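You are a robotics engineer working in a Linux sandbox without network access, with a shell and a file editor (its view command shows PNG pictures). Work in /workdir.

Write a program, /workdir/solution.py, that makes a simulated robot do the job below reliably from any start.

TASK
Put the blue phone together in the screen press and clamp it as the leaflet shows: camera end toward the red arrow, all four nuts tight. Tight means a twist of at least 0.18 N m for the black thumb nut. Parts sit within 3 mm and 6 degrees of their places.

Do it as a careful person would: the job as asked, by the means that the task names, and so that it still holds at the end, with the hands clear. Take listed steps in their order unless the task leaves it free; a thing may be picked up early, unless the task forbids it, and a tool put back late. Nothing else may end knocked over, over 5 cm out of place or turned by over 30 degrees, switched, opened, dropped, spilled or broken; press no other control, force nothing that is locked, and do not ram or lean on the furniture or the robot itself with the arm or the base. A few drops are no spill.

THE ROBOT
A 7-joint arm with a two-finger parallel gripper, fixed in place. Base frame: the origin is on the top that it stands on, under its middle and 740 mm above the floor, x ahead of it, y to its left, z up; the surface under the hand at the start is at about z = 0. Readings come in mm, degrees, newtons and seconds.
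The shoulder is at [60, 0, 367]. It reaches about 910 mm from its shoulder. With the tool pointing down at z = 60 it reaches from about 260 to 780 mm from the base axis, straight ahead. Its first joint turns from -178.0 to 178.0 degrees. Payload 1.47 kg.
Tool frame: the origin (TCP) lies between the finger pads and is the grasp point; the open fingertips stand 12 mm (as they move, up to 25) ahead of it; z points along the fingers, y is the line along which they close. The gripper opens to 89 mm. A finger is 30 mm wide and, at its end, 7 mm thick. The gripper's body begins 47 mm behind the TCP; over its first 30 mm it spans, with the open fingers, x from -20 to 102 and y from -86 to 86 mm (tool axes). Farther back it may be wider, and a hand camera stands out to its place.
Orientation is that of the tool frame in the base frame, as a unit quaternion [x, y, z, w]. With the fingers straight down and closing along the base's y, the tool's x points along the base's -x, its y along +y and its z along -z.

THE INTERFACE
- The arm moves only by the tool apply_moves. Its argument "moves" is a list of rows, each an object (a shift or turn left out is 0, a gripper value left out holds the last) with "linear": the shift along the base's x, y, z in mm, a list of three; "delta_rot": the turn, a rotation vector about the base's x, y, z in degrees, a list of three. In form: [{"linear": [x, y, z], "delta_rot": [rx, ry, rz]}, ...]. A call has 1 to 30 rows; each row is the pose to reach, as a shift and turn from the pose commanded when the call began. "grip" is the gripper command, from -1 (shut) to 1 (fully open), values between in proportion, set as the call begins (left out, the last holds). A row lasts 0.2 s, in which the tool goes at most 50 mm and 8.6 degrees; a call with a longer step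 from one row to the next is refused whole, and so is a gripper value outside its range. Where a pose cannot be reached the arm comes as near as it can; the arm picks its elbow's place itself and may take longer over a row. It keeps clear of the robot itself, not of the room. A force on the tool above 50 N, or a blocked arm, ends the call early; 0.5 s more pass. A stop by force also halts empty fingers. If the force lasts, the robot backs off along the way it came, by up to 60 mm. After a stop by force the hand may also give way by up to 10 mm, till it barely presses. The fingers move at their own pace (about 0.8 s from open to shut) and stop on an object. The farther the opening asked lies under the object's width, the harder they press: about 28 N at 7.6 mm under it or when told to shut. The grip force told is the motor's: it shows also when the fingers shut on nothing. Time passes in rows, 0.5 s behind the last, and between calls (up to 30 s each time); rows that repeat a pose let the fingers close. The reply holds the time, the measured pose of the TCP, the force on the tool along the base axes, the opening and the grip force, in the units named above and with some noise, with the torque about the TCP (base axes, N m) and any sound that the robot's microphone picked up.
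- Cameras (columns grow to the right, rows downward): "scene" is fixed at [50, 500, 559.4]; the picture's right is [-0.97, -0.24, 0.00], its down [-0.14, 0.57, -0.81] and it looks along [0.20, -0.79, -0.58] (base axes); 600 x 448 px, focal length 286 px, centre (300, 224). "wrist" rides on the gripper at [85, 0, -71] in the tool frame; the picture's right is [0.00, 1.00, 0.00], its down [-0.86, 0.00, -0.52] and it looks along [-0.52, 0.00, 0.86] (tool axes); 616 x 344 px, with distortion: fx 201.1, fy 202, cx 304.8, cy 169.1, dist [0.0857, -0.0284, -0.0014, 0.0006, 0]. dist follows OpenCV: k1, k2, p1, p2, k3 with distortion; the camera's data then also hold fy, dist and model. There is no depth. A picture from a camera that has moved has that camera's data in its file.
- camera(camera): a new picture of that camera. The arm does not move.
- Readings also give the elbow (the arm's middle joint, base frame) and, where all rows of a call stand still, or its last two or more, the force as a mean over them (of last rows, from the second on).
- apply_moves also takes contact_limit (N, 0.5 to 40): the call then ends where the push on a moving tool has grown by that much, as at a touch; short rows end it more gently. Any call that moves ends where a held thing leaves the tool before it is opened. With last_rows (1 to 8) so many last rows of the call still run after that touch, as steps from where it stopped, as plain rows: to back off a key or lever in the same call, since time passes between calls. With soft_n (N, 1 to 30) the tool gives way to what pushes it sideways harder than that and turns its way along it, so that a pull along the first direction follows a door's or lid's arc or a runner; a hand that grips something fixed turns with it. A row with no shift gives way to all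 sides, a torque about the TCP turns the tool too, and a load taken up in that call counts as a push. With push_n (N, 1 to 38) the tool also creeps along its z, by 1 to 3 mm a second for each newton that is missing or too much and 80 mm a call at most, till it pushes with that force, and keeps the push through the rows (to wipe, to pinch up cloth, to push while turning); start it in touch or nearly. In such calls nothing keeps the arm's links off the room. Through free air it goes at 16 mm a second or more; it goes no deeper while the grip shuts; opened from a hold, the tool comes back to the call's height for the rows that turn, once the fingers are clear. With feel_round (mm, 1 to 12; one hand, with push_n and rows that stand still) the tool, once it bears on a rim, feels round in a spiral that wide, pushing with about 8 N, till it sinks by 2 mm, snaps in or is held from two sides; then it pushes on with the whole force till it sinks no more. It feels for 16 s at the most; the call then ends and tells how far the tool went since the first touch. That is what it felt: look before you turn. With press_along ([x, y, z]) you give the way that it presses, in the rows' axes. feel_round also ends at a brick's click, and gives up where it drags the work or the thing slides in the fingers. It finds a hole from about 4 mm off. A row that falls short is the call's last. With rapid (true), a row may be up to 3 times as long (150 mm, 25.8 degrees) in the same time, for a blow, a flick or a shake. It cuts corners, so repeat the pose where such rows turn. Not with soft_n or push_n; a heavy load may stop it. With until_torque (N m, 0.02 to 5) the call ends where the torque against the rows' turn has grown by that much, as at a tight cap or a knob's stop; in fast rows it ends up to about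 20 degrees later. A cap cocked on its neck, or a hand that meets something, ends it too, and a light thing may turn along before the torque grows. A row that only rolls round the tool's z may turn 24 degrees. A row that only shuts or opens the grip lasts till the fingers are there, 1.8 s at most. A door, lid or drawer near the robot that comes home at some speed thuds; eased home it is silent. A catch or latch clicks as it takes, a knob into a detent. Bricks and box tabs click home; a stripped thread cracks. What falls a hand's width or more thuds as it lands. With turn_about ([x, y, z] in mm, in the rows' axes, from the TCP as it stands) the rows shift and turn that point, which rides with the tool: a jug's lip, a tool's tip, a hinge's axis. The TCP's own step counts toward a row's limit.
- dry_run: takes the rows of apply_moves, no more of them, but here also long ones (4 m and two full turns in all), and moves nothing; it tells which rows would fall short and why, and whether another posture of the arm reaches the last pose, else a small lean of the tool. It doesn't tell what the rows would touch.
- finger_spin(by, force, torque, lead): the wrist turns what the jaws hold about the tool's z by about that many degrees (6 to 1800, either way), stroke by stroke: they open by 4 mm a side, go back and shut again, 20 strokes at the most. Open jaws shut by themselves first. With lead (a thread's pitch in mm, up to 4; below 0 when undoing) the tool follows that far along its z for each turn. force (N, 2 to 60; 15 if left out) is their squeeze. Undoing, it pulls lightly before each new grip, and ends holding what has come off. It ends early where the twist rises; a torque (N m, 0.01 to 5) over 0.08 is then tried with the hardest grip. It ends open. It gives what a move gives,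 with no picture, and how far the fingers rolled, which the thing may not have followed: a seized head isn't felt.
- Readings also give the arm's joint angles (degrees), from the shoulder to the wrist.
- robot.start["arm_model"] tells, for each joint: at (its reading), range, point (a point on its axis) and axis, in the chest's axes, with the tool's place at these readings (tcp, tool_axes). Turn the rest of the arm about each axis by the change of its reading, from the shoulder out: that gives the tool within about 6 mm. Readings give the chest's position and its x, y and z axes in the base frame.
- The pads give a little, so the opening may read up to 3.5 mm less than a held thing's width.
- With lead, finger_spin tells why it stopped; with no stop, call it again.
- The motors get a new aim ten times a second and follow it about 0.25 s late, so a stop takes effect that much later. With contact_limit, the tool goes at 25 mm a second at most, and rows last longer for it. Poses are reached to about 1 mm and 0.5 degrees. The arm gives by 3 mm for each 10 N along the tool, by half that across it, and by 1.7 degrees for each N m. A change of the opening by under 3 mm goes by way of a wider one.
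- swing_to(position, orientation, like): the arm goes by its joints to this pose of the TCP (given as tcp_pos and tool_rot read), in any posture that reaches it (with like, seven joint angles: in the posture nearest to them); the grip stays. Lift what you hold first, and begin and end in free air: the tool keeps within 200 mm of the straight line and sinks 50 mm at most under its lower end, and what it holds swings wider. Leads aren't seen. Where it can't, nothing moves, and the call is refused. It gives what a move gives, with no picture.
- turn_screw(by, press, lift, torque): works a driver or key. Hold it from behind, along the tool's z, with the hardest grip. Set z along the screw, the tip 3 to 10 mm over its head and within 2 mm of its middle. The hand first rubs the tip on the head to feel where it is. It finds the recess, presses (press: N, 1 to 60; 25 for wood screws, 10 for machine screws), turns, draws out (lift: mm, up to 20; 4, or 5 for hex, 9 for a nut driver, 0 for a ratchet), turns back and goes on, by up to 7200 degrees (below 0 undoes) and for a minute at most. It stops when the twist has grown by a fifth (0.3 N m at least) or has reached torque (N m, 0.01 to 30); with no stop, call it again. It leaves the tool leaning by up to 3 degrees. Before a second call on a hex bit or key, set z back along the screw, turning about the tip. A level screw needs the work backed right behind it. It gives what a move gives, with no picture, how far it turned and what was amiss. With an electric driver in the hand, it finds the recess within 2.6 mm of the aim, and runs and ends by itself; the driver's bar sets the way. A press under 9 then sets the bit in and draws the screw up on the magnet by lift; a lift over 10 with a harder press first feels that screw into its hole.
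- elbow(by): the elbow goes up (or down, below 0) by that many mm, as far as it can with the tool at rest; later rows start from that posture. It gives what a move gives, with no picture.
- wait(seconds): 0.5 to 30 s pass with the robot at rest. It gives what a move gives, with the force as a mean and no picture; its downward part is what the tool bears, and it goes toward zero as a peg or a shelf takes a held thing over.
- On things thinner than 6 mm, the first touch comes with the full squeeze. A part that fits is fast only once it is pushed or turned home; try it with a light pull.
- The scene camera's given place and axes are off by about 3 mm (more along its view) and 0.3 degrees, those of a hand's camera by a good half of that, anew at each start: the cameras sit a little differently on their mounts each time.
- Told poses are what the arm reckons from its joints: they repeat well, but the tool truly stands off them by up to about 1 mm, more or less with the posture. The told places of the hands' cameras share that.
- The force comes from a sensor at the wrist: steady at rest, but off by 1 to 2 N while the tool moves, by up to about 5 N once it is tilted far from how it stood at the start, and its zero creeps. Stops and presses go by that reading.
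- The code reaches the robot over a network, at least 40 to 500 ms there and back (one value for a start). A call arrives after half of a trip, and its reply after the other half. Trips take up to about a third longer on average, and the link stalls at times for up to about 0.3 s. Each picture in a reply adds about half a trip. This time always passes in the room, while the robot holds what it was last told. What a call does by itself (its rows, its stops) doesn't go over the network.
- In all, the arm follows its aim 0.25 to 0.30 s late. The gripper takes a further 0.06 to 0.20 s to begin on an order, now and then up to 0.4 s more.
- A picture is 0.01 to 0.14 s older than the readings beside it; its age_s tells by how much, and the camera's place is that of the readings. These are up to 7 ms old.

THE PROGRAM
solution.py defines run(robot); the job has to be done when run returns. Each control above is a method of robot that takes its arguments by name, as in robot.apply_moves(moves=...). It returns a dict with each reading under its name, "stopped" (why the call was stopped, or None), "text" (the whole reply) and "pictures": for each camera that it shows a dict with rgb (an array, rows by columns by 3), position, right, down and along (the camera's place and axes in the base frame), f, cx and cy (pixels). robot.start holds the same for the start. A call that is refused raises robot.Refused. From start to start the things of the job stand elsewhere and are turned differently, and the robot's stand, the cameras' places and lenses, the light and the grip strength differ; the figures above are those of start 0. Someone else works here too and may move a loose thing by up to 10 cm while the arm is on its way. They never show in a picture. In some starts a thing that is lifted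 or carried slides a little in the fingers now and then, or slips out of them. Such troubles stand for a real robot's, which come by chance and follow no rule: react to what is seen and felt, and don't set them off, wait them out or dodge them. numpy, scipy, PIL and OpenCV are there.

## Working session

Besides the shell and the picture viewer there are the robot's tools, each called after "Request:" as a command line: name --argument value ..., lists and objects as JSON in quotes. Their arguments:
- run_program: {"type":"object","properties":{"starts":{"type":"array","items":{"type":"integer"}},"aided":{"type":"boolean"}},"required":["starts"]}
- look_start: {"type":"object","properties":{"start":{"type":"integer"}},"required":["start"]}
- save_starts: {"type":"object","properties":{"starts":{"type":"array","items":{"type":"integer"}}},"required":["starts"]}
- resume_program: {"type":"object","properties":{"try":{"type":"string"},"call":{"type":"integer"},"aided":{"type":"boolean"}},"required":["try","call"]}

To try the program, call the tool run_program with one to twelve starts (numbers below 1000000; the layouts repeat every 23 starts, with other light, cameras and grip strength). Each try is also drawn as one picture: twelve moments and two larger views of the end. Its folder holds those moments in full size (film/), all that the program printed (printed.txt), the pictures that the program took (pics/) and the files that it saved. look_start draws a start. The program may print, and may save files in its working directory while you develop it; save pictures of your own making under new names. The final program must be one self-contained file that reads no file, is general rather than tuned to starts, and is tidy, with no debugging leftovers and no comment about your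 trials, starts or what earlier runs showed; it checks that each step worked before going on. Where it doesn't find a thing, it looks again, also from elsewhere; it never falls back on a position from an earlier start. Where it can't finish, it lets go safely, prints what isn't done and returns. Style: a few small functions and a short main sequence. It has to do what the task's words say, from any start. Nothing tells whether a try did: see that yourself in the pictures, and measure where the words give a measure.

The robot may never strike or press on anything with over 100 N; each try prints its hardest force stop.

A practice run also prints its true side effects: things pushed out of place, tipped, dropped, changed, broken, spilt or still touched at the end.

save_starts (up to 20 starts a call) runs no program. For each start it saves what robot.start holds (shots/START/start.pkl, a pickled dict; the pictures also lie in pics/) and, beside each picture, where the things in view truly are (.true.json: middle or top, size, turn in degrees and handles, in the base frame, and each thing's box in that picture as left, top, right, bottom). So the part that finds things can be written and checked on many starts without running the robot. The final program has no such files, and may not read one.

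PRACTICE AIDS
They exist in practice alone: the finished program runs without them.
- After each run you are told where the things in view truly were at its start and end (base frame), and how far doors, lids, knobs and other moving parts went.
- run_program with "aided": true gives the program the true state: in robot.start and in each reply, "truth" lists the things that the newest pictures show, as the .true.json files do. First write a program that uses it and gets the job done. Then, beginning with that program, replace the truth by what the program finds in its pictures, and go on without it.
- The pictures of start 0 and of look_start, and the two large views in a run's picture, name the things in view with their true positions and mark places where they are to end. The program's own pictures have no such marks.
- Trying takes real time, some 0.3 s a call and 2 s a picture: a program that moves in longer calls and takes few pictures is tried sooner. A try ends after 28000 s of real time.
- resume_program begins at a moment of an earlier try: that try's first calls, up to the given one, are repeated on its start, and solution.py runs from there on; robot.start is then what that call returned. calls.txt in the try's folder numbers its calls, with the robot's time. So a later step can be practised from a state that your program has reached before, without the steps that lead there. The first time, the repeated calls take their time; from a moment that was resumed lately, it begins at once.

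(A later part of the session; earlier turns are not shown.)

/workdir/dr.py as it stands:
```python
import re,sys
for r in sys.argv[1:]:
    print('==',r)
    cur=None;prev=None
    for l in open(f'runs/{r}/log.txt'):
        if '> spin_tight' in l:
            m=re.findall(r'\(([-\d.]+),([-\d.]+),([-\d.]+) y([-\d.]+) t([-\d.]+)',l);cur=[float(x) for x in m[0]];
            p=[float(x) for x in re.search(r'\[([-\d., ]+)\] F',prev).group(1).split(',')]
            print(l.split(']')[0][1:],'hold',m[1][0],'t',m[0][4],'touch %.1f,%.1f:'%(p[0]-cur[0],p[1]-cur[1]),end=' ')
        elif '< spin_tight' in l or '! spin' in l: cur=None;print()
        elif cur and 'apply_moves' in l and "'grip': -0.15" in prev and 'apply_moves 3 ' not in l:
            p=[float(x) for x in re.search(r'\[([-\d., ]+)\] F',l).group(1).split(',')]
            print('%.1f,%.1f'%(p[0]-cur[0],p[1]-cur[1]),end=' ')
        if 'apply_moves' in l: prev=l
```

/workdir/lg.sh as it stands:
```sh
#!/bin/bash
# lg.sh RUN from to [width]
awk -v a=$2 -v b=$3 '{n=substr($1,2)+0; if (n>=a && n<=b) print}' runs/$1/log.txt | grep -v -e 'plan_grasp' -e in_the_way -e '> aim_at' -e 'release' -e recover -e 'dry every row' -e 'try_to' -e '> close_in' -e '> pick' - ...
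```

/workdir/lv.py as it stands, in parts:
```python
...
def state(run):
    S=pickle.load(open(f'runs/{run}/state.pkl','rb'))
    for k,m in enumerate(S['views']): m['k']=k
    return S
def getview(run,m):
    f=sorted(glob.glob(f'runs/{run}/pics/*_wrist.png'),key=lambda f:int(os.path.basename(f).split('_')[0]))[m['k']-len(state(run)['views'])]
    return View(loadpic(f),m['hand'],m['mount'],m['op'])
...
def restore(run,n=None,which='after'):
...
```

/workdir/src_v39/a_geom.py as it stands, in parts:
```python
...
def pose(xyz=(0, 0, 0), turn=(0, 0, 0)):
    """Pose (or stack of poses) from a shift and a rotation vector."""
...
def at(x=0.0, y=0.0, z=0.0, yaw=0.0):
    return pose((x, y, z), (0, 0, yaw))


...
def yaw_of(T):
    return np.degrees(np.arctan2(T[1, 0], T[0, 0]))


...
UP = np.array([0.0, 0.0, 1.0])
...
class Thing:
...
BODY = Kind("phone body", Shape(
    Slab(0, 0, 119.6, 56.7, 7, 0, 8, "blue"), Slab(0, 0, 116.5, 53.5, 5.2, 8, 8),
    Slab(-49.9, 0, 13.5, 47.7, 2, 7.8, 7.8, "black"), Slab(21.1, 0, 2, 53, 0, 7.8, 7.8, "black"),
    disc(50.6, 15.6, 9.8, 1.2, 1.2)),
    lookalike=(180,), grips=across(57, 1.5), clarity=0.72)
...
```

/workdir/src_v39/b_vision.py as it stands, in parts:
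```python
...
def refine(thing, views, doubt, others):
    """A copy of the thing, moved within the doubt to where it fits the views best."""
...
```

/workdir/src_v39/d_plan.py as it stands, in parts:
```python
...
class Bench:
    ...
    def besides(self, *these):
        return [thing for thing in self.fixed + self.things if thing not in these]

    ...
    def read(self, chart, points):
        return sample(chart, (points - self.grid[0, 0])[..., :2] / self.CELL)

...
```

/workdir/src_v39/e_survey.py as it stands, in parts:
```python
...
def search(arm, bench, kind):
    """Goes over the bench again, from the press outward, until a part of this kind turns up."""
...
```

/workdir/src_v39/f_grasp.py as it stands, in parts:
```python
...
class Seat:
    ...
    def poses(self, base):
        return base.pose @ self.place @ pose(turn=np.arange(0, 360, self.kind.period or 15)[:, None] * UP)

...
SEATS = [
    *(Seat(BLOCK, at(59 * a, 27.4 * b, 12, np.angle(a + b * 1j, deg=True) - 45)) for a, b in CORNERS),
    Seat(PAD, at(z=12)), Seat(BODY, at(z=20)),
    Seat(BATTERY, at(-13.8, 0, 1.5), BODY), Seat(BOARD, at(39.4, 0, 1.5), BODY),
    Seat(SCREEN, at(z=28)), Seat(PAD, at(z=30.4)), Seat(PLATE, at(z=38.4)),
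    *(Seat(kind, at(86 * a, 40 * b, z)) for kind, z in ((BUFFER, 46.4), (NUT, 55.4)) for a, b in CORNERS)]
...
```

```bash
cd /workdir && ./lg.sh 040_start230 420 441 200 | grep -v "dry"; ./lg.sh 040_start233 800 858 200 | grep -v dry | cut -c1-170 | tail -50
```

```text
[420] mv 11 {'cl': 2} 624.3 [667.1,-218.2,17.5] F [0.2,0.2,0.2] op 73.9 0.1 j57 52 -98 M 0.0 row 9: touch
[421] mv 1 {} 625.2 [667.1,-218.2,17.5] F [0.5,0.3,0.0] op 73.9 0.1 j57 52 -98 M 0.0 
[422] mv 3 {'grip': 0.17} 626.9 [668.2,-218.9,20.4] F [0.8,-0.5,4.2] op 62.0 23.8 j57 52 -98 M 0.0 
[423] mv 3 {'cl': 12} 628.1 [667.2,-217.3,31.5] F [0.6,0.3,-0.5] op 62.0 24.2 j57 52 -98 M 0.0 
[423] < pick None battery(667.0,-217.4,11.1 y-36.3 t0.3)s0.89
[425] mv 13 {} 631.7 [480.3,-141.4,89.6] F [0.5,-0.1,-0.7] op 62.0 23.3 j57 55 -102 M 0.0 
[426] mv 2 {'cl': 6} 633.6 [481.3,-142.4,59.6] F [0.6,0.1,-0.5] op 62.0 23.7 j57 60 -105 M 0.0 
[427] elbow 0 {'by': 200} 634.9 [481.2,-141.9,59.4] F [0.6,0.0,-0.8] op 62.0 23.4 j57 35 -89 M 0.0 
[428] look (542.8,-82.1,130.3 y-45.1 t148.7)
[428] hold (-0.2,0.0,20.4 y90.0 t180.0) change [ 0.6 0. 0.1 -0. 0. 0.1]
[428] true [482.0,-142.0,41.0] -45.0 0 [38.0,44.0] mine (481.4,-141.7,38.9 y-45.0 t0.2)
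[428] < aim_at_seat (480.2,-143.0,47.4 y45.1 t179.5)
[429] mv 1 {'cl': 6} 636.1 [480.6,-142.6,56.7] F [0.5,0.0,-0.4] op 62.0 23.1 j57 36 -90 M 0.0 
[430] mv 5 {'cl': 3} 637.8 [480.4,-142.5,47.7] F [0.4,-0.2,-0.4] op 62.0 24.0 j57 46 -97 M 0.0 
[431] mv 2 {} 638.8 [480.4,-142.4,47.8] F [0.6,0.2,-0.4] op 62.0 23.9 j57 48 -98 M 0.01 
[432] mv 2 {} 639.9 [480.7,-142.5,47.2] F [0.4,-0.1,-0.5] op 62.0 23.2 j57 52 -100 M 0.0 
[433] mv 2 {} 640.9 [480.2,-142.7,47.0] F [0.7,-0.1,-0.5] op 62.0 23.5 j57 52 -100 M 0.0 
[434] mv 2 {} 642.0 [480.5,-142.8,47.4] F [0.5,0.1,-0.6] op 62.0 23.1 j57 52 -100 M 0.0 
[435] mv 2 {} 643.2 [479.8,-143.1,47.2] F [0.5,0.2,-0.5] op 62.0 23.1 j57 52 -100 M 0.0 
[436] mv 2 {} 644.3 [479.8,-142.8,48.0] F [0.6,0.1,-0.7] op 62.0 23.9 j57 52 -100 M 0.01 
[437] mv 3 {'grip': 0.66} 645.7 [479.8,-142.8,48.0] F [0.5,0.2,-0.3] op 73.9 0.1 j57 52 -100 M 0.01 
[438] mv 3 {} 647.2 [479.7,-143.2,82.6] F [0.6,0.1,-0.3] op 73.9 0.0 j57 46 -97 M 0.0 
[439] look (541.4,-83.4,153.3 y-45.1 t148.6)
[441] mv 6 {} 651.0 [433.1,-187.3,104.8] F [0.9,-0.1,-0.4] op 73.9 0.0 j57 62 -125 M 0.03 
[812] mv 3 {'grip': -0.15} 1631.9 [200.1,231.4,82.9] F [0.4,0.0,1.1] op 38.1 0.0 j57 -8 64 M 0.01 
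[813] mv 3 {} 1633.2 [200.7,231.8,118.9] F [0.2,0.0,1.0] op 38.1 0.1 j57 12 49 M 0.01 
[813] < spin_tight True
[814] look (285.4,232.6,186.4 y-89.8 t148.8)
[816] mv 8 {} 1639.2 [134.9,254.2,155.9] F [0.8,0.0,1.5] op 38.1 0.0 j57 9 84 M 0.0 
[817] mv 1 {'cl': 6} 1640.5 [134.8,254.1,140.8] F [0.8,0.0,1.7] op 38.1 0.0 j57 6 87 M 0.0 
[818] elbow 0 {'by': 200} 1641.7 [134.9,254.3,140.9] F [0.9,0.2,1.5] op 38.1 0.0 j57 -2 92 M -0.01 
[820] look (202.7,250.5,225.1 y-97.7 t161.2)
[820] < misfit 0.10 nut(200.3,231.6,55.2 y-29.7 t0.0)s0.80
[822] mv 20 {} 1653.1 [448.2,-101.2,95.9] F [0.6,0.2,1.0] op 88.9 0.0 j57 -57 96 M -0.01 
[823] mv 1 {'cl': 6} 1654.4 [448.8,-100.8,80.9] F [0.5,0.3,1.4] op 88.9 0.1 j57 -63 102 M -0.01 
[824] look (479.1,-158.2,167.6 y-148.6 t163.3)
[824] < inspect [ nut(508.0,-148.6,0.0 y-0.0 t0.0)s0.90] nut(508.0,-148.6,0.0 y-0.0 t0.0)s0.90
[824] > leaflet_shift nut(508.0,-148.6,0.0 y-0.0 t0.0)s0.90 prop(551.7,133.0,130.5 y-89.1 t60.5)s0.00 
[824] < leaflet_shift -0.00 nut(508.0,-148.6,0.0 y-0.0 t0.0)s0.90 prop(551.7,133.0,130.5 y-89.1 t60.5)s0.00
[824] > push_level nut(508.0,-148.6,0.0 y-0.0 t0.0)s0.90 
[824] < push_level False nut(508.0,-148.6,0.0 y-0.0 t0.0)s0.90
[825] mv 3 {'grip': -0.15} 1661.4 [448.5,-100.7,80.8] F [0.5,0.3,1.3] op 38.5 0.0 j57 -63 102 M -0.01 
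[827] mv 28 {} 1668.0 [488.3,-130.7,71.2] F [0.1,0.2,1.1] op 38.5 0.0 j57 -70 -74 M 0.0 
[828] mv 1 {'cl': 6} 1669.3 [500.5,-133.9,62.9] F [0.3,0.2,1.2] op 38.5 0.1 j57 -71 -74 M 0.0 
[829] look (450.1,-47.4,103.9 y29.9 t132.6)
[829] < close_in {hand=(504.5,-142.8,29.0 y120.0 t164.0) width=26 opening=38 direct=True cost=1.60} nut(507.9,-148.8,0.1 y-0.0 t0.0)s0.90
[830] mv 12 {'cl': 4} 1673.1 [504.8,-142.7,29.3] F [0.5,0.1,1.2] op 38.5 0.1 j57 -78 -68 M 0.0 
[831] mv 3 {'grip': -0.64} 1674.8 [504.8,-142.7,29.1] F [0.5,0.4,1.2] op 25.5 23.4 j57 -78 -68 M -0.01 
[832] mv 3 {'cl': 12} 1676.1 [504.8,-142.6,43.5] F [0.4,0.2,0.9] op 25.5 23.3 j57 -74 -72 M 0.0 
[832] < pick None nut(508.4,-148.4,14.6 y0.0 t0.4)s0.90
[834] mv 30 {} 1683.7 [206.7,62.8,114.8] F [0.1,-0.3,-0.4] op 25.5 23.4 j57 19 -17 M 0.01 
[835] mv 1 {} 1684.6 [206.7,63.0,115.0] F [0.2,0.1,0.0] op 25.5 23.6 j57 19 -17 M 0.01 
[836] mv 1 {'cl': 6} 1686.0 [206.5,62.9,100.7] F [-0.1,0.0,0.1] op 25.5 23.3 j57 17 -16 M 0.03 
[837] look (292.6,113.4,142.6 y-59.8 t133.0)
[837] hold (1.4,-0.0,29.7 y119.0 t164.0) change [-0. 0. 0. 0. 0. -0.]
[837] < aim_at_seat (206.6,62.6,84.4 y30.1 t164.0)
[838] mv 1 {'cl': 6} 1687.3 [207.6,62.7,97.3] F [0.1,0.1,0.0] op 25.5 23.3 j57 16 -15 M 0.02 
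[839] mv 8 {'cl': 4} 1689.1 [206.5,62.9,90.5] F [-0.6,-0.1,1.6] op 25.5 23.3 j57 12 -12 M 0.01  row 6: touch
[839] > spin_tight (206.6,62.6,84.4 y30.1 t164.0) (1.4,0.0,29.7 y119.0 t164.0) 
[840] mv 1 {} 1690.0 [206.5,62.9,90.5] F [-0.7,0.3,1.4] op 25.5 23.1 j57 12 -12 M 0.01 
[841] mv 3 {'grip': -1.0} 1691.3 [206.5,62.9,90.5] F [0.5,-0.4,-1.3] op 25.5 23.3 j57 12 -12 M 0.02 
[842] mv 6 {} 1693.3 [207.8,58.9,90.1] F [-2.6,1.8,1.3] op 25.5 23.3 j57 23 0 M 0.02 
[843] mv 6 {} 1695.8 [206.4,55.3,90.1] F [-1.0,-1.9,0.6] op 25.5 23.3 j57 25 21 M 0.03 
[844] mv 2 {} 1696.9 [206.4,55.2,90.1] F [-0.5,-0.4,0.6] op 25.5 23.2 j57 26 21 M 0.02 
[845] mv 3 {'grip': -0.15} 1698.4 [206.8,55.8,90.0] F [0.2,-0.4,0.7] op 37.4 0.0 j57 26 22 M 0.0 
[845] ! spin_tight Refused('row 1 steps farther than a row can; nothing moved')
[845] ! insert Refused('row 1 steps farther than a row can; nothing moved')
[846] look (289.9,0.0,131.3 y-124.0 t132.7)
[848] mv 15 {} 1706.3 [224.4,103.6,123.4] F [-0.1,-0.1,-0.3] op 37.4 0.1 j57 18 107 M 0.01 
[850] mv 16 {} 1710.5 [178.8,132.0,159.9] F [-0.3,0.7,-0.1] op 37.4 0.2 j57 0 95 M 0.06 
[852] mv 9 {} 1713.3 [245.4,149.8,147.9] F [-0.5,0.1,0.0] op 37.4 0.0 j57 0 96 M 0.05 
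[854] mv 11 {} 1716.8 [173.6,127.6,143.7] F [0.4,0.1,0.6] op 37.4 0.1 j57 15 56 M 0.0 
[856] mv 7 {} 1719.6 [184.8,144.4,144.0] F [0.4,0.3,1.2] op 37.4 0.0 j57 -11 97 M -0.01 
[858] mv 10 {} 1722.8 [172.0,122.3,146.4] F [-0.2,0.5,0.3] op 37.4 0.0 j57 -2 101 M 0.03 
```

```bash
cd /workdir && cat > ph.py <<'E'
import re,sys,glob
for f in sorted(sum([glob.glob(f'runs/{p}_start*/log.txt') for p in sys.argv[1:]],[])):
    out=[];on=False;kind='';body=''
    for l in open(f):
        if '> fill' in l: kind=re.search(r'kind=(\w+)',l).group(1)
        if '< misfit' in l and 'body(' in l: body=re.search(r'body\([-\d.]+,[-\d.]+,([-\d.]+)',l).group(1)
        if '> press_home' in l: on=True;out.append('|'+kind[:3])
        if on and "'contact_limit': 2.5" in l: out.append(re.search(r', ([-\d.]+)\] F',l).group(1)+('' if 'stopped' in l else 'E'))
        if '< press_home' in l: on=False;out.append(l.split()[3][0])
    print(f[5:17],body,*out)
E
python3 ph.py 031 03[2-9] 040; grep -n "BATTERY\|BOARD\|SCREEN\|BODY" src/a_geom.py src/f_grasp.py | cut -c1-220; grep -n "class Seat" -A32 src/f_grasp.py
```

```text
031_start100 19.8 |bat 50.4 T |mai 51.0 T
031_start111 20.0 |bat 50.4 T |mai 50.6 T
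031_start118 19.7 |bat 50.2 T |mai 50.9 T
031_start123 20.1 |bat 50.3 T |mai 50.7 T
031_start134 20.2 |bat 50.4 T |mai 50.8 T
031_start141 19.5 |bat 50.3 T |mai 51.0 T
031_start146 19.9 |bat 50.4 T |mai 50.9 T
031_start95/ 19.6 |bat 50.2 T |mai 51.1 T
032_start134 
033_start134 
034_start95/ 
035_start95/ 
036_start95/ 
037_start134 
038_start129 
038_start135 
038_start146 
038_start95/ 
039_start111 19.9 |bat 50.3 T |mai 50.9 T
039_start118 19.3 |bat 50.1 T |mai 51.1 T
039_start135 20.1 |bat 50.0 T |mai 50.9 T
039_start136 20.0 |bat 50.2 T |mai 51.0 T
039_start137 20.1 |bat 50.4 T |mai 50.9 T
039_start141 19.8 |bat 50.5 T |mai 50.8 T
039_start146 20.2 |bat 50.3 T |mai 50.8 T
039_start95/ 19.7 |bat 50.2 T |mai 50.8 T
040_start230 17.8 |bat 50.2 50.2 49.9 49.9 F |bat 50.2 50.2 49.9 50.1 F |bat 50.1 50.0 49.9 50.2 F |bat 50.1 50.1 50.0 50.2 F |bat 50.3 50.1 50.4 50.0 F
040_start231 20.1 |bat 49.7 T |mai 50.3 T
040_start232 19.9 |bat 50.2 T |mai 50.8 T
040_start233 19.7 |bat 50.6 T |mai 51.0 T
040_start234 
040_start235 19.9 |bat 50.3 T |mai 51.0 T
040_start236 19.9 |bat 50.6 T |mai 51.3 T
040_start237 20.0 |bat 50.5 T |mai 51.1 T
040_start239 20.1 |bat 50.5 T |mai 51.0 T
040_start240 19.8 |bat 51.0 T |mai 51.8 T
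040_start249 20.0 |bat 50.3 T |mai 50.6 T
040_start251 
src/a_geom.py:290:BODY = Kind("phone body", Shape(
src/a_geom.py:295:BATTERY = Kind("battery", Shape(
src/a_geom.py:298:BOARD = Kind("main board", Shape(
src/a_geom.py:303:SCREEN = Kind("touch screen", Shape(
src/a_geom.py:315:PARTS = (PLATE, SCREEN, PAD, BODY, BATTERY, BOARD, BLOCK, BUFFER, NUT)
src/f_grasp.py:26:    Seat(PAD, at(z=12)), Seat(BODY, at(z=20)),
src/f_grasp.py:27:    Seat(BATTERY, at(-13.8, 0, 1.5), BODY), Seat(BOARD, at(39.4, 0, 1.5), BODY),
src/f_grasp.py:28:    Seat(SCREEN, at(z=28)), Seat(PAD, at(z=30.4)), Seat(PLATE, at(z=38.4)),
src/f_grasp.py:97:    return thing.kind is BOARD and width < 30
6:class Seat:
7-    """Where a part belongs, in the frame of the press or of the phone body."""
8-    kind: Kind
9-    place: np.ndarray
10-    holder: Kind = PRESS
11-
12-    def base(self, bench):
13-        return next(thing for thing in bench.besides() if thing.kind is self.holder and thing.placed)
14-
15-    def poses(self, base):
16-        return base.pose @ self.place @ pose(turn=np.arange(0, 360, self.kind.period or 15)[:, None] * UP)
17-
18-    def hands(self, base, hold, width):
19-        """Poses of the hand from which a part held like this is let go."""
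20-        tips = carry(inv(hold), finger_corners(width))[:, 2].min()
21-        return at(z=max(0, self.kind.rim - tips)) @ self.poses(base) @ inv(hold)
22-
23-
24-SEATS = [
25-    *(Seat(BLOCK, at(59 * a, 27.4 * b, 12, np.angle(a + b * 1j, deg=True) - 45)) for a, b in CORNERS),
26-    Seat(PAD, at(z=12)), Seat(BODY, at(z=20)),
27-    Seat(BATTERY, at(-13.8, 0, 1.5), BODY), Seat(BOARD, at(39.4, 0, 1.5), BODY),
28-    Seat(SCREEN, at(z=28)), Seat(PAD, at(z=30.4)), Seat(PLATE, at(z=38.4)),
29-    *(Seat(kind, at(86 * a, 40 * b, z)) for kind, z in ((BUFFER, 46.4), (NUT, 55.4)) for a, b in CORNERS)]
30-
31-
32-@dataclass
33-class Grasp:
34-    hand: np.ndarray
35-    width: float
36-    opening: float
37-    direct: bool        # whether the part can go to its seat without being put down on the way
38-    cost: float
```

```bash
cd /workdir && grep -n "^def " src/b_vision.py src/e_survey.py | cut -c1-150; for f in fit_edges refine measure; do awk "/^def $f\(/{p=1} p&&/^\$/{c++} p{print} c==2{exit}" src/b_vision.py; done; grep -h "< misfit" runs/040_start230/log.txt | head -8 | cut -c1-100; grep -h "gauge_press" runs/040_start230/log.txt | cut -c1-200
```

```text
src/b_vision.py:5:def ramp(value, low, high):
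src/b_vision.py:9:def sample(image, pixels, how=cv2.INTER_LINEAR):
src/b_vision.py:14:def surround(image, limit):
src/b_vision.py:20:def tip_depth(opening):
src/b_vision.py:25:def camera_pose(picture):
src/b_vision.py:32:def in_sight(points, eye, others):
src/b_vision.py:161:def seen_edges(thing, view, others):
src/b_vision.py:167:def edge_equations(thing, view, others, window):
src/b_vision.py:180:def fit_edges(thing, views, doubt, others=(), prior=None, windows=(2.5, 2, 1.5, 1.5, 1, 1, 1)):
src/b_vision.py:193:def colour_probes(thing, view, others):
src/b_vision.py:209:def likeness(thing, views, others=()):
src/b_vision.py:220:def search_pose(thing, views, doubt, others=(), ignore="", counts=(900, 400, 300, 200, 200, 200, 200)):
src/b_vision.py:242:def mosaic(views, name, grid, others=()):
src/b_vision.py:253:def spot(kind, views, middle, half, others=()):
src/b_vision.py:273:def refine(thing, views, doubt, others):
src/b_vision.py:284:def measure(thing, views, others=()):
src/b_vision.py:304:def spot_specks(kind, views, middle, known, others):
src/b_vision.py:325:def find_attitude(kind, speck, views, others):
src/b_vision.py:344:def spot_press(view):
src/b_vision.py:368:def fit_leaflet(poses, views):
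src/b_vision.py:383:def spot_leaflets(press, views):
src/b_vision.py:392:def calibrate(press, views):
src/e_survey.py:5:def sweep(arm, radius, height, lean, azimuths):
src/e_survey.py:14:def find_press(arm):
src/e_survey.py:33:def gauge_press(arm, bench):
src/e_survey.py:45:def share_in_picture(thing, view, others):
src/e_survey.py:50:def same_patch(thing, other):
src/e_survey.py:62:def take_stock(bench, view, middle, half, kinds=PARTS):
src/e_survey.py:76:def lookouts(bench):
src/e_survey.py:83:def survey(arm, bench):
src/e_survey.py:94:def search_near(arm, bench, kind, place, guesses=()):
src/e_survey.py:115:def search(arm, bench, kind):
def fit_edges(thing, views, doubt, others=(), prior=None, windows=(2.5, 2, 1.5, 1.5, 1, 1, 1)):
    """Pulls the thing's pose onto the edges in the views; returns the share of its edges found."""
    prior, stiffness = thing.pose if prior is None else prior, 1 / np.square(doubt)
    for window in windows:
        equations = [edge_equations(thing, view, others, window) for view in views]
        points, error, weight, slope = map(np.concatenate, zip(*equations))
        J = np.c_[slope, np.radians(np.cross(points - thing.pose[:3, 3], slope))]
        off = between(prior, thing.pose)
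        step = np.linalg.solve(J.T * weight @ J + np.diag(stiffness), J.T @ (weight * error) - stiffness * off)
        thing.pose = nudge(thing.pose, step)
    return ramp(weight, 0.05, 0.45).sum() / max(len(weight), 30)


def refine(thing, views, doubt, others):
    """A copy of the thing, moved within the doubt to where it fits the views best."""
    guess, doubt = copy(thing), np.array([*doubt[:5], doubt[5] if thing.kind.period or thing.tumbled else 0.01])
    search_pose(guess, views, doubt, others)
    edges = fit_edges(guess, views, doubt / 2, others, prior=thing.pose) / thing.kind.clarity
    sunk = -carry(guess.pose, guess.kind.shape.rim)[:, 2].min(initial=0)
    guess.sureness = np.sqrt(edges * likeness(guess, views, others)) - 0.1 * ramp(sunk, 1.5, 5)
    guess.pose = at(z=sunk) @ guess.pose
    return guess


def measure(thing, views, others=()):
    """Turns a rough pose into an exact one, flat unless the views say otherwise; returns how sure it is."""
    if thing.tumbled:
        best = refine(thing, views, TUMBLED, others)
        thing.pose, thing.sureness = best.pose, best.sureness
        return thing.sureness
    top, level = carry(thing.pose, thing.kind.shape.slabs[0].top * UP), thing.pose[2, 3]
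    flat = at(*top[:2], level * (level > 11), yaw_of(thing.pose))
    best = refine(Thing(thing.kind, flat), views, LYING, others)
    for turn in thing.kind.lookalike:
        if 0.2 < best.sureness < 0.8:
            best = max(best, refine(Thing(thing.kind, flat @ at(yaw=turn)), views, LYING, others), key=sureness_of)
    for start in (best, thing):
        free = refine(start, views, LEANING, others) if start.sureness > 0.2 and best.sureness < 0.88 else best
        if free.sureness > best.sureness + (0.2 if thing.kind.shape.small else 0.05):
            best = free
    thing.pose, thing.sureness = best.pose, best.sureness
    return thing.sureness


[252] < misfit 0.19 block(551.9,-173.9,11.6 y-45.5 t0.0)s0.54 cpu 0.9
[281] < misfit 0.25 block(430.4,-129.5,12.2 y135.2 t0.0)s0.53 cpu 1.0
[308] < misfit 0.25 block(513.5,-212.9,11.9 y-136.2 t0.0)s0.59 cpu 0.9
[354] < misfit 0.49 block(467.8,-91.0,11.4 y44.5 t0.0)s0.56 cpu 0.9
[380] < misfit 0.33 pad(490.5,-151.9,11.6 y-45.2 t0.0)s0.76 cpu 0.7
[408] < misfit 0.94 body(490.2,-152.0,17.8 y-45.0 t0.4)s0.74 cpu 0.8
[444] < misfit 0.31 battery(480.3,-142.7,20.0 y-45.8 t0.0)s0.65 cpu 0.6
[477] < misfit 1.24 battery(479.8,-145.2,20.5 y-40.1 t0.0)s0.53 cpu 0.6
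[23] > gauge_press   
[56] < gauge_press None cpu 2.8
```

```bash
cd /workdir && ./lg.sh 040_start230 396 409 170 | grep -v dry; cat mv.py | head -40; grep -n "^LYING\|^STILL\|^LEANING\|^TUMBLED\|STILL =" src/*.py
```

```text
[396] mv 3 {'cl': 6} 586.4 [476.7,-137.1,65.9] F [0.3,0.2,-0.4] op 56.8 23.7 j57 76 -22 M 0.0 
[397] elbow 0 {'by': 200} 587.9 [477.3,-137.2,66.4] F [0.5,0.0,-0.5] op 56.8 23.4 j57 36 0 M 0.0 
[398] look (536.7,-198.9,137.5 y-135.4 t148.8)
[398] hold (19.9,0.0,22.9 y0.0 t180.0) change [ 0. 0.2 0.3 -0. -0. 0. ]
[398] true [491.0,-151.0,47.0] -45.0 0 [43.0,51.0] mine (491.2,-151.5,43.2 y-45.3 t0.1)
[398] < aim_at_seat (477.0,-137.8,43.2 y-45.0 t179.9)
[399] mv 1 {'cl': 6} 589.1 [477.2,-137.3,63.2] F [0.2,-0.1,-0.6] op 56.8 23.9 j57 36 0 M 0.0 
[400] mv 12 {'cl': 4} 592.3 [476.8,-138.4,42.9] F [0.4,0.0,0.1] op 56.8 23.4 j57 56 -12 M 0.0 row 12: touch
[401] mv 3 {'grip': 0.55} 593.8 [476.8,-138.5,42.9] F [0.6,0.1,-0.1] op 69.3 0.1 j57 56 -12 M 0.0 
[402] mv 3 {} 595.0 [476.4,-137.6,77.7] F [0.8,0.0,-0.5] op 69.3 0.0 j57 50 -8 M -0.01 
[403] look (535.8,-199.3,148.9 y-135.5 t148.9)
[405] mv 6 {} 598.0 [444.3,-108.9,138.2] F [0.6,0.1,0.2] op 69.3 0.1 j57 38 0 M -0.02 
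[406] elbow 0 {'by': 200} 599.8 [444.3,-109.1,138.2] F [0.6,-0.3,-0.3] op 69.3 0.0 j57 -13 38 M -0.02 
[408] look (495.1,-151.8,227.3 y-129.9 t162.4)
[408] < misfit 0.94 body(490.2,-152.0,17.8 y-45.0 t0.4)s0.74
"""mv.py run:n[:x,y] ... crops round the image middle; env SC,C,W,H(alf sizes)"""
from lv import *
sc=float(os.environ.get('SC',1.6));hx,hy=eval(os.environ.get('H','125,95'));ims=[]
for s in sys.argv[1:]:
    run,n,*c=s.split(':');run=[os.path.basename(r) for r in glob.glob('runs/0'+run.replace('s','_start'))][0]
    m=min(state(run)['views'],key=lambda m:abs(m['n']-int(n)));x,y=eval(c[0]) if c else (305,max(hy,115))
    ims.append(cv2.resize(show(run,m,sc,os.environ.get('W','after'),(x-hx,y-hy,x+hx,y+hy)),(int(2*hx*sc),int(2*hy*sc))))
mont(ims,min(len(ims),int(os.environ.get('C',4))),'tmp/a.png')
src/a_geom.py:322:STILL, LYING = (0.3, 0.3, 0.3, 0.3, 0.3, 0.3), (3, 3, 0.6, 0.1, 0.1, 5)     # doubts about a pose
src/a_geom.py:323:LEANING, TUMBLED = (3, 3, 5, 10, 10, 4), (1.5, 1.5, 1.5, 5, 5, 5)
```

```bash
cd /workdir && SC=2.6 H=140,110 C=2 python3 mv.py 40s230:403:305,130 40s230:408:305,120
```

```text
(no output)
```

View /workdir/tmp/a.png

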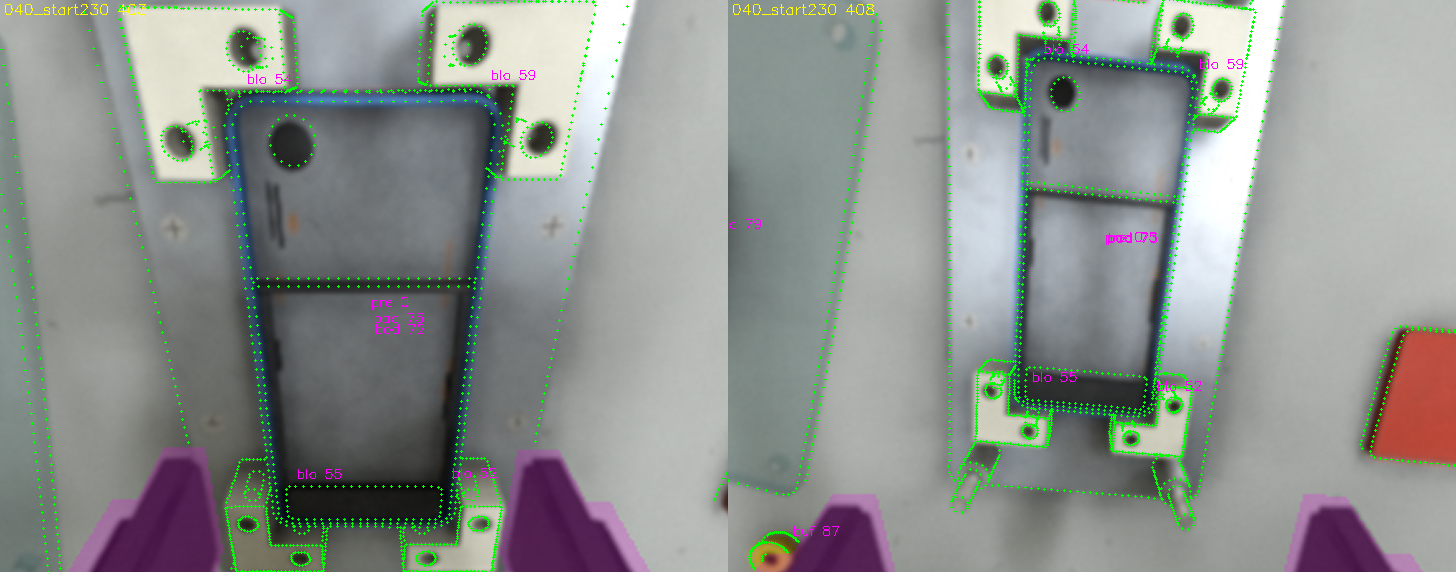

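```bash
cd /workdir && cat lv.py | head -60; sed -n 284,303p src/a_geom.py
```

```text
"""lv.py RUN n1 n2 ... : overlays of logged views (after-state). options via env SC (scale), CROP=x,y,z,size"""
from off import *
import sys
ALLK={k.name:k for k in (*PARTS,PRESS,PROP,WALL,STAND)}
@cache
def state(run):
    S=pickle.load(open(f'runs/{run}/state.pkl','rb'))
    for k,m in enumerate(S['views']): m['k']=k
    return S
def getview(run,m):
    f=sorted(glob.glob(f'runs/{run}/pics/*_wrist.png'),key=lambda f:int(os.path.basename(f).split('_')[0]))[m['k']-len(state(run)['views'])]
    return View(loadpic(f),m['hand'],m['mount'],m['op'])
def ths(snap): return [Thing(ALLK[n],p,s,pl) for n,p,s,pl in snap]
def show(run,m,sc=2,which='after',box=None):
    v=getview(run,m);T=ths(m[which]);P=[t for t in T if t.kind in PARTS or t.kind is PRESS]
    im=overlay(v,P,sc=sc,others=[t for t in T if t.kind is not PLATE])
    for t in P:
        u=v.project(t.pose[:3,3])*sc
        if abs(u).max()<5000: cv2.putText(im,'%s %d'%(t.kind.name.split()[-1][:3],t.sureness*100),(int(u[0])+12,int(u[1])-12),0,.45,(255,0,255),1)
    if box: im=im[int(box[1]*sc):int(box[3]*sc),int(box[0]*sc):int(box[2]*sc)].copy()
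    cv2.putText(im,f'{run} {m["n"]}',(3,14),0,.5,(0,255,255),1)
    return im
def chart(run):
    S=state(run);im=cv2.cvtColor(cv2.resize(255-S['clutter'],None,fx=2,fy=2),8)
    for t in ths(S['views'][-1]['after']):
        for p in carry(t.pose,t.kind.shape.rim): cv2.circle(im,tuple(((p-S['grid0'])[:2]/2).astype(int).tolist()),0,(0,0,255) if t.sureness<.6 else (0,160,0))
    return im[::-1]
if __name__=='__main__':
    run=sys.argv[1];S=state(run);sc=float(os.environ.get('SC',1.5));box=os.environ.get('BOX');box=box and eval(box)
    ims=[show(run,min(S['views'],key=lambda m:abs(m['n']-int(n))),sc,os.environ.get('W','before'),box) for n in sys.argv[2:]]
    mont(ims,min(len(ims),int(os.environ.get('C',2))),'tmp/a.png')
class FakeArm:
    def __init__(s,m): s.hand=s.aim=m['hand'];s.mount=m['mount'];s.opening=m['op'];s.load=None;s.hold=m['hold']
def restore(run,n=None,which='after'):
    S=state(run);m=S['views'][-1] if n is None else min(S['views'],key=lambda m:abs(m['n']-n));T=ths(m[which])
    b=Bench(T[0],[t for t in T if t.kind is PROP]);b.things=[t for t in T if t.kind in PARTS];b.press.placed=True
    if 'heights' in S: b.bare=S['bare'];b.heights=S['heights'].astype('f4')
    else:
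        vs,k=survey_views(run);now=b.things;b.things=[t for t in ths([x for x in S['views'] if x['n']<=k][-1]['after']) if t.kind in PARTS];b.map_clutter(vs);b.things=now
    a=FakeArm(m)
    if m['load']: a.load=min((t for t in b.things if t.kind.name==m['load']),key=lambda t:norm((t.pose-a.hand)[:3,3]))
    return a,b,m
def survey_views(run):
    import re
    s=open(f'runs/{run}/log.txt').read();a=int(re.search(r'\[(\d+)\] > survey',s)[1]);b=int(re.search(r'\[(\d+)\] < survey',s)[1])
    return [getview(run,m) for m in state(run)['views'] if a<m['n']<=b],b
    lines=[((x, y, 0), (x, y, 22)) for x, y in ((14, 14), (-14, 14), (-14, 2), (2, -14), (14, -14))],
    step=1.2, tint="cream"),
    lookalike=(90, -90, 180), grips=((2, 0, 6, 0, 28), (0, 2, 6, 90, 28)), spare_grips=((0, 0, 6, 45, 39.6),),
    reversible=True, tilts=(45, 90), mouth=21)
PAD = Kind("press pad", Shape(Slab(0, 0, 120, 57, 4, 0, 8, "red")),
           period=180, grips=across(57, 1.5))
BODY = Kind("phone body", Shape(
    Slab(0, 0, 119.6, 56.7, 7, 0, 8, "blue"), Slab(0, 0, 116.5, 53.5, 5.2, 8, 8),
    Slab(-49.9, 0, 13.5, 47.7, 2, 7.8, 7.8, "black"), Slab(21.1, 0, 2, 53, 0, 7.8, 7.8, "black"),
    disc(50.6, 15.6, 9.8, 1.2, 1.2)),
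    lookalike=(180,), grips=across(57, 1.5), clarity=0.72)
BATTERY = Kind("battery", Shape(
    Slab(0, 0, 61.8, 46, 1.5, 0, 4.6, "dark"), Slab(28.4, 13.8, 5, 10.6, 0, 4.6, 4.6, "gold"), step=2),
    lookalike=(180,), grips=across(46, 0.8, (0, 15, -15)) + ((0, 0, 0.8, 90, 62),), mouth=30, rim=7.6)
BOARD = Kind("main board", Shape(
    Slab(0, 0, 36, 51, 4, 0, 1.6, "green"), Slab(-2, -8, 24, 26, 1, 2.6, 4.8, "metal"),
    Slab(10.7, 16.2, 10, 10, 1.5, 1.6, 5), step=2),
    lookalike=(180,), mouth=32, rim=7.6,
    grips=((-2, -8, 2, 90, 24), (-11, -8, 2, 0, 26), (0, 0, -1.5, 0, 51), (0, 0, -1.5, 90, 36)))
SCREEN = Kind("touch screen", Shape(
```

```bash
cd /workdir && cat > bt.py <<'E'
from lv import *
import re
from multiprocessing import Pool
def one(run):
    s=open(f'runs/{run}/log.txt').read();ms=re.findall(r'\[(\d+)\] < misfit ([\d.]+) body',s)
    if not ms: return ''
    n=int(ms[-1][0]);V=[m for m in state(run)['views'] if m['n']<=n][-2:];views=[getview(run,m) for m in V]
    a,b,m=restore(run,n);body=[t for t in b.things if t.kind is BODY][0];others=b.besides(body,b.press)
    tr=[t for m in V for t in m['truth'] or [] if 'body' in t['name']][0];c=np.array(tr.get('centre',tr.get('middle')))
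    seat=SEATS[5].poses(b.press)[0]
    out=f'{run:13s} free {(body.pose[:3,3]-c+4*UP).round(1)} s{body.sureness:.2f}'
    g=refine(Thing(BODY,at(*body.pose[:2,3],seat[2,3],yaw_of(body.pose))),views,(1.5,1.5,0.2,0.1,0.1,1),others)
    out+=f'  level {(g.pose[:3,3]-c+4*UP).round(1)} s{g.sureness:.2f}  seat {(seat[:3,3]-c+4*UP).round(1)}'
    return out
runs=[os.path.basename(r) for r in sorted(glob.glob('runs/039*')+glob.glob('runs/040*'))]
for o in Pool(4).map(one,runs): print(o)
E
python3 bt.py
```

```text
039_start111  free [-0.7  0.1 -0.1] s0.74  level [-0.7  0.1  0. ] s0.71  seat [-0.8  0.2 -0. ]
039_start118  free [-0.9  0.4 -0.7] s0.79  level [-1.   1.5 -0.1] s0.75  seat [-0.6  0.2 -0. ]
039_start135  free [-0.2  0.2  0.1] s0.88  level [-0.2  0.2  0. ] s0.87  seat [ 0.3  1.  -0. ]
039_start136  free [ 0.4 -0.4 -0. ] s0.83  level [ 0.3 -0.4  0. ] s0.83  seat [ 1.2 -0.3  0. ]
039_start137  free [-1.1  0.1  0.1] s0.78  level [-1.1  0.1  0. ] s0.79  seat [-0.8 -0.1 -0. ]
039_start141  free [ 0.   1.7 -0.2] s0.74  level [ 0.   0.2 -0. ] s0.73  seat [-0.   1.2  0. ]
039_start146  free [-0.1  0.1  0.2] s0.78  level [-0.1  0.1  0.1] s0.79  seat [-0.3  0.  -0. ]
039_start95   free [ 0.   1.2 -0.3] s0.65  level [-0.   1.6 -0. ] s0.65  seat [-0.2 -1.  -0. ]
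040_start230  free [-0.8  0.  -2.2] s0.74  level [-0.8 -0.4 -0.1] s0.67  seat [ 0.1  0.6 -0. ]
040_start231  free [-0.2  0.7  0.1] s0.77  level [-0.3  0.7  0. ] s0.79  seat [ 0.6  0.9 -0. ]
040_start232  free [ 0.1 -0.2 -0.1] s0.80  level [ 0.1 -0.2 -0. ] s0.80  seat [ 0.2 -0.   0. ]
040_start233  free [-0.3  1.2 -0.3] s0.78  level [-0.3  1.2 -0. ] s0.76  seat [0.3 0.5 0. ]

040_start235  free [ 0.5 -0.3 -0.1] s0.79  level [ 0.5 -0.3 -0. ] s0.79  seat [ 1.7 -0.3  0. ]
040_start236  free [ 0.2 -0.7 -0.1] s0.84  level [ 0.2 -0.7  0. ] s0.86  seat [ 0.7 -0.2  0. ]
040_start237  free [ 0.1  0.1 -0. ] s0.67  level [-0.  0.  0.] s0.67  seat [ 0.3 -0.5  0. ]
040_start239  free [ 0.1 -0.7  0.1] s0.77  level [ 0.1 -0.6  0.1] s0.77  seat [ 0.1 -1.4  0. ]
040_start240  free [ 0.6 -0.9 -0.2] s0.81  level [ 0.5 -0.8  0. ] s0.82  seat [ 0.7 -1.   0. ]
040_start249  free [-0.4  0.4 -0. ] s0.76  level [-0.5  0.4  0.1] s0.76  seat [-0.1  0.6 -0. ]
```

```bash
cd /workdir && grep "spin_tight\|tighten\|< misfit.*nut" runs/040_start231/log.txt | cut -c1-120 | head -20; python3 dr.py 040_start231; n=$(grep "> spin_tight" runs/040_start231/log.txt | tail -1 | sed 's/\[\([0-9]*\).*/\1/'); ./lg.sh 040_start231 $((n-8)) $((n+22)) 150 | grep -v dry
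```

```text
[707] > spin_tight  (230.6,-490.8,83.4 y-75.0 t180.0) (-0.4,-0.0,28.0 y-0.0 t180.0) 
[824] < spin_tight True cpu 0.3
[829] < misfit 0.27 nut(230.2,-490.4,55.0 y-74.8 t0.0)s0.73 cpu 0.6
[850] > spin_tight  (148.9,-311.7,84.9 y-75.0 t164.0) (-1.7,0.0,30.2 y-61.0 t164.0) 
[1073] < spin_tight True cpu 0.5
[1082] < misfit 0.29 nut(149.9,-318.4,55.1 y-15.2 t0.0)s0.66 cpu 0.6
[1101] > spin_tight  (148.7,-483.4,84.9 y-75.0 t164.0) (-1.3,-0.0,30.3 y0.0 t164.0) 
[1504] < spin_tight True cpu 0.9
[1509] < misfit 0.15 nut(150.5,-490.3,55.1 y-74.8 t0.0)s0.70 cpu 0.6
[1549] > spin_tight  (229.9,-318.0,83.6 y-59.9 t180.0) (0.1,0.0,28.1 y0.0 t180.0) 
[1605] < spin_tight False cpu 0.1
== 040_start231
707 hold -0.4 t 180.0 touch -0.1,0.2: 0.7,0.6 0.9,0.2 0.3,0.3 1.0,0.8 1.4,0.6 1.3,0.3 1.0,0.2 1.0,0.1 0.8,0.6 0.2,-0.2 0.5,0.6 0.7,0.5 
850 hold -1.7 t 164.0 touch -0.6,-0.2: -4.0,-8.2 -3.8,-8.7 -4.6,-7.7 -4.4,-8.4 -4.3,-8.1 -4.3,-8.3 -4.0,-8.5 -3.8,-8.7 -4.4,-7.9 -4.2,-8.1 -4.2,-8.4 -4.5,-8.0 
1101 hold -1.3 t 164.0 touch -0.3,-0.1: -5.1,-7.7 -5.1,-7.8 -5.1,-7.6 -4.7,-8.4 -4.9,-8.2 -5.4,-8.5 -4.8,-8.5 -5.0,-8.0 -4.6,-8.0 -4.9,-8.5 -5.4,-8.6 -5.3,-8.2 -4.7,-8.3 
1549 hold 0.1 t 180.0 touch 0.0,0.1: 0.0,-0.4 -0.6,-0.3 -0.6,-0.7 0.5,0.3 -0.2,-0.5 -0.4,-0.3 0.2,-0.1 -0.2,-0.3 -0.3,-0.1 0.4,-0.2 0.2,0.2 0.0,0.0 -0.2,0.0 -0.2,0.0 -0.2,0.0 -0.3,0.0 
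[1541] mv 3 {'grip': -0.64} 2891.6 [348.2,-472.6,28.1] F [-2.2,0.5,-0.7] op 25.5 19.9 j57 122 -137 M 0.04 
[1542] mv 3 {'cl': 12} 2893.2 [348.0,-472.6,41.7] F [-2.2,0.5,-0.8] op 25.5 19.5 j57 122 -137 M 0.03 
[1542] < pick None nut(348.1,-473.0,13.6 y-76.2 t0.2)s0.85
[1544] mv 10 {} 2896.6 [230.0,-316.8,114.0] F [-2.2,0.7,-0.6] op 25.5 19.3 j57 126 -131 M 0.03 
[1545] mv 1 {'cl': 6} 2898.1 [230.8,-317.5,98.7] F [-2.0,0.5,-0.3] op 25.5 19.9 j57 124 -129 M 0.03 
[1546] elbow 0 {'by': 200} 2899.6 [230.5,-318.0,99.2] F [-2.3,0.6,-0.8] op 25.5 20.2 j57 147 -149 M 0.03 
[1547] look (273.5,-395.9,173.3 y-150.0 t148.8)
[1547] hold (0.3,0.0,28.1 y-0.0 t180.0) change [-0.2 0. 0. 0. 0. 0. ]
[1547] true [231.0,-319.0,78.0] 21.0 1 [71.0,86.0] mine (230.5,-318.1,71.1 y-60.1 t0.0)
[1547] < aim_at_seat (229.9,-318.0,83.6 y-59.9 t180.0)
[1548] mv 1 {'cl': 6} 2901.4 [230.5,-317.8,95.7] F [-2.3,0.6,-0.7] op 25.5 20.0 j57 146 -148 M 0.04 
[1549] mv 8 {'cl': 4} 2903.4 [229.9,-317.9,89.5] F [-2.4,0.5,-0.3] op 25.5 20.2 j57 145 -148 M 0.06 row 5: touch
[1549] > spin_tight (229.9,-318.0,83.6 y-59.9 t180.0) (0.1,0.0,28.1 y0.0 t180.0) 
[1550] mv 1 {} 2904.5 [229.9,-317.9,89.5] F [-2.1,0.4,-0.6] op 25.5 20.1 j57 145 -148 M 0.06 
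[1551] mv 3 {'grip': -1.0} 2905.9 [229.9,-317.9,89.5] F [-2.2,0.5,-0.4] op 25.5 19.6 j57 145 -148 M 0.06 
[1552] mv 6 {} 2908.0 [229.9,-317.8,89.4] F [-1.9,0.5,-0.4] op 25.5 19.8 j57 152 -124 M 0.04 
[1553] mv 6 {} 2910.1 [230.0,-317.9,89.3] F [-1.6,0.8,-0.5] op 25.5 19.3 j57 157 -96 M 0.04 
[1554] mv 5 {} 2912.0 [230.1,-317.9,89.2] F [-2.2,0.1,0.1] op 25.5 19.8 j57 155 -67 M 0.04 
[1555] mv 3 {'grip': -0.15} 2913.9 [230.1,-317.9,89.2] F [-2.2,0.3,-0.4] op 38.1 0.0 j57 155 -67 M 0.03 
[1556] mv 30 {} 2920.2 [229.9,-318.4,89.0] F [-2.3,0.4,-0.4] op 38.1 0.0 j57 90 -175 M 0.03 
[1557] mv 3 {'grip': -1.0} 2922.2 [230.0,-318.1,88.9] F [-2.5,1.5,-0.4] op 25.5 22.8 j57 90 -175 M 0.04 
[1558] mv 3 {'grip': -0.15} 2923.9 [230.0,-318.1,88.9] F [-2.2,0.3,-0.5] op 37.7 0.0 j57 90 -175 M 0.03 
[1559] mv 5 {} 2925.8 [229.3,-318.3,88.3] F [-2.2,0.6,-0.1] op 37.7 0.1 j57 91 -175 M 0.03 
[1560] mv 3 {'grip': -1.0} 2927.7 [229.4,-318.3,88.3] F [-2.3,0.3,-0.1] op 25.5 22.7 j57 91 -175 M 0.05 
[1561] mv 3 {'grip': -0.15} 2929.6 [229.4,-318.3,88.2] F [-2.1,0.6,-0.4] op 37.7 0.1 j57 91 -175 M 0.04 
[1562] mv 5 {} 2931.5 [229.3,-318.7,88.3] F [-2.1,0.6,-0.6] op 37.7 0.1 j57 92 -175 M 0.03 
[1563] mv 3 {'grip': -1.0} 2933.3 [229.4,-318.3,88.1] F [-2.3,1.4,-0.4] op 25.5 23.5 j57 92 -175 M 0.05 
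[1564] mv 3 {'grip': -0.15} 2935.0 [229.4,-318.2,88.1] F [-1.9,0.5,-0.5] op 38.9 0.0 j57 92 -175 M 0.03 
[1565] mv 5 {} 2937.0 [230.4,-317.7,87.0] F [-2.5,0.4,-0.2] op 38.5 0.1 j57 91 -175 M 0.04 
[1566] mv 3 {'grip': -1.0} 2939.3 [230.3,-318.0,87.0] F [-2.4,-0.9,-0.4] op 25.5 23.1 j57 91 -175 M 0.01 
[1567] mv 3 {'grip': -0.15} 2941.2 [230.3,-318.0,86.9] F [-2.2,0.6,-0.6] op 38.5 0.0 j57 91 -175 M 0.03 
[1568] mv 5 {} 2943.1 [229.7,-318.5,86.7] F [-2.5,0.4,-0.5] op 38.5 0.0 j57 92 -175 M 0.03 
[1569] mv 3 {'grip': -1.0} 2945.0 [229.8,-318.3,86.5] F [-2.1,0.9,-0.5] op 25.5 22.5 j57 92 -175 M 0.04 
[1570] mv 3 {'grip': -0.15} 2946.8 [229.8,-318.3,86.4] F [-2.5,0.8,-0.4] op 38.5 0.1 j57 92 -175 M 0.04 
[1571] mv 5 {} 2948.8 [229.5,-318.3,86.2] F [-2.4,0.6,-0.6] op 38.5 0.2 j57 92 -175 M 0.04 
```

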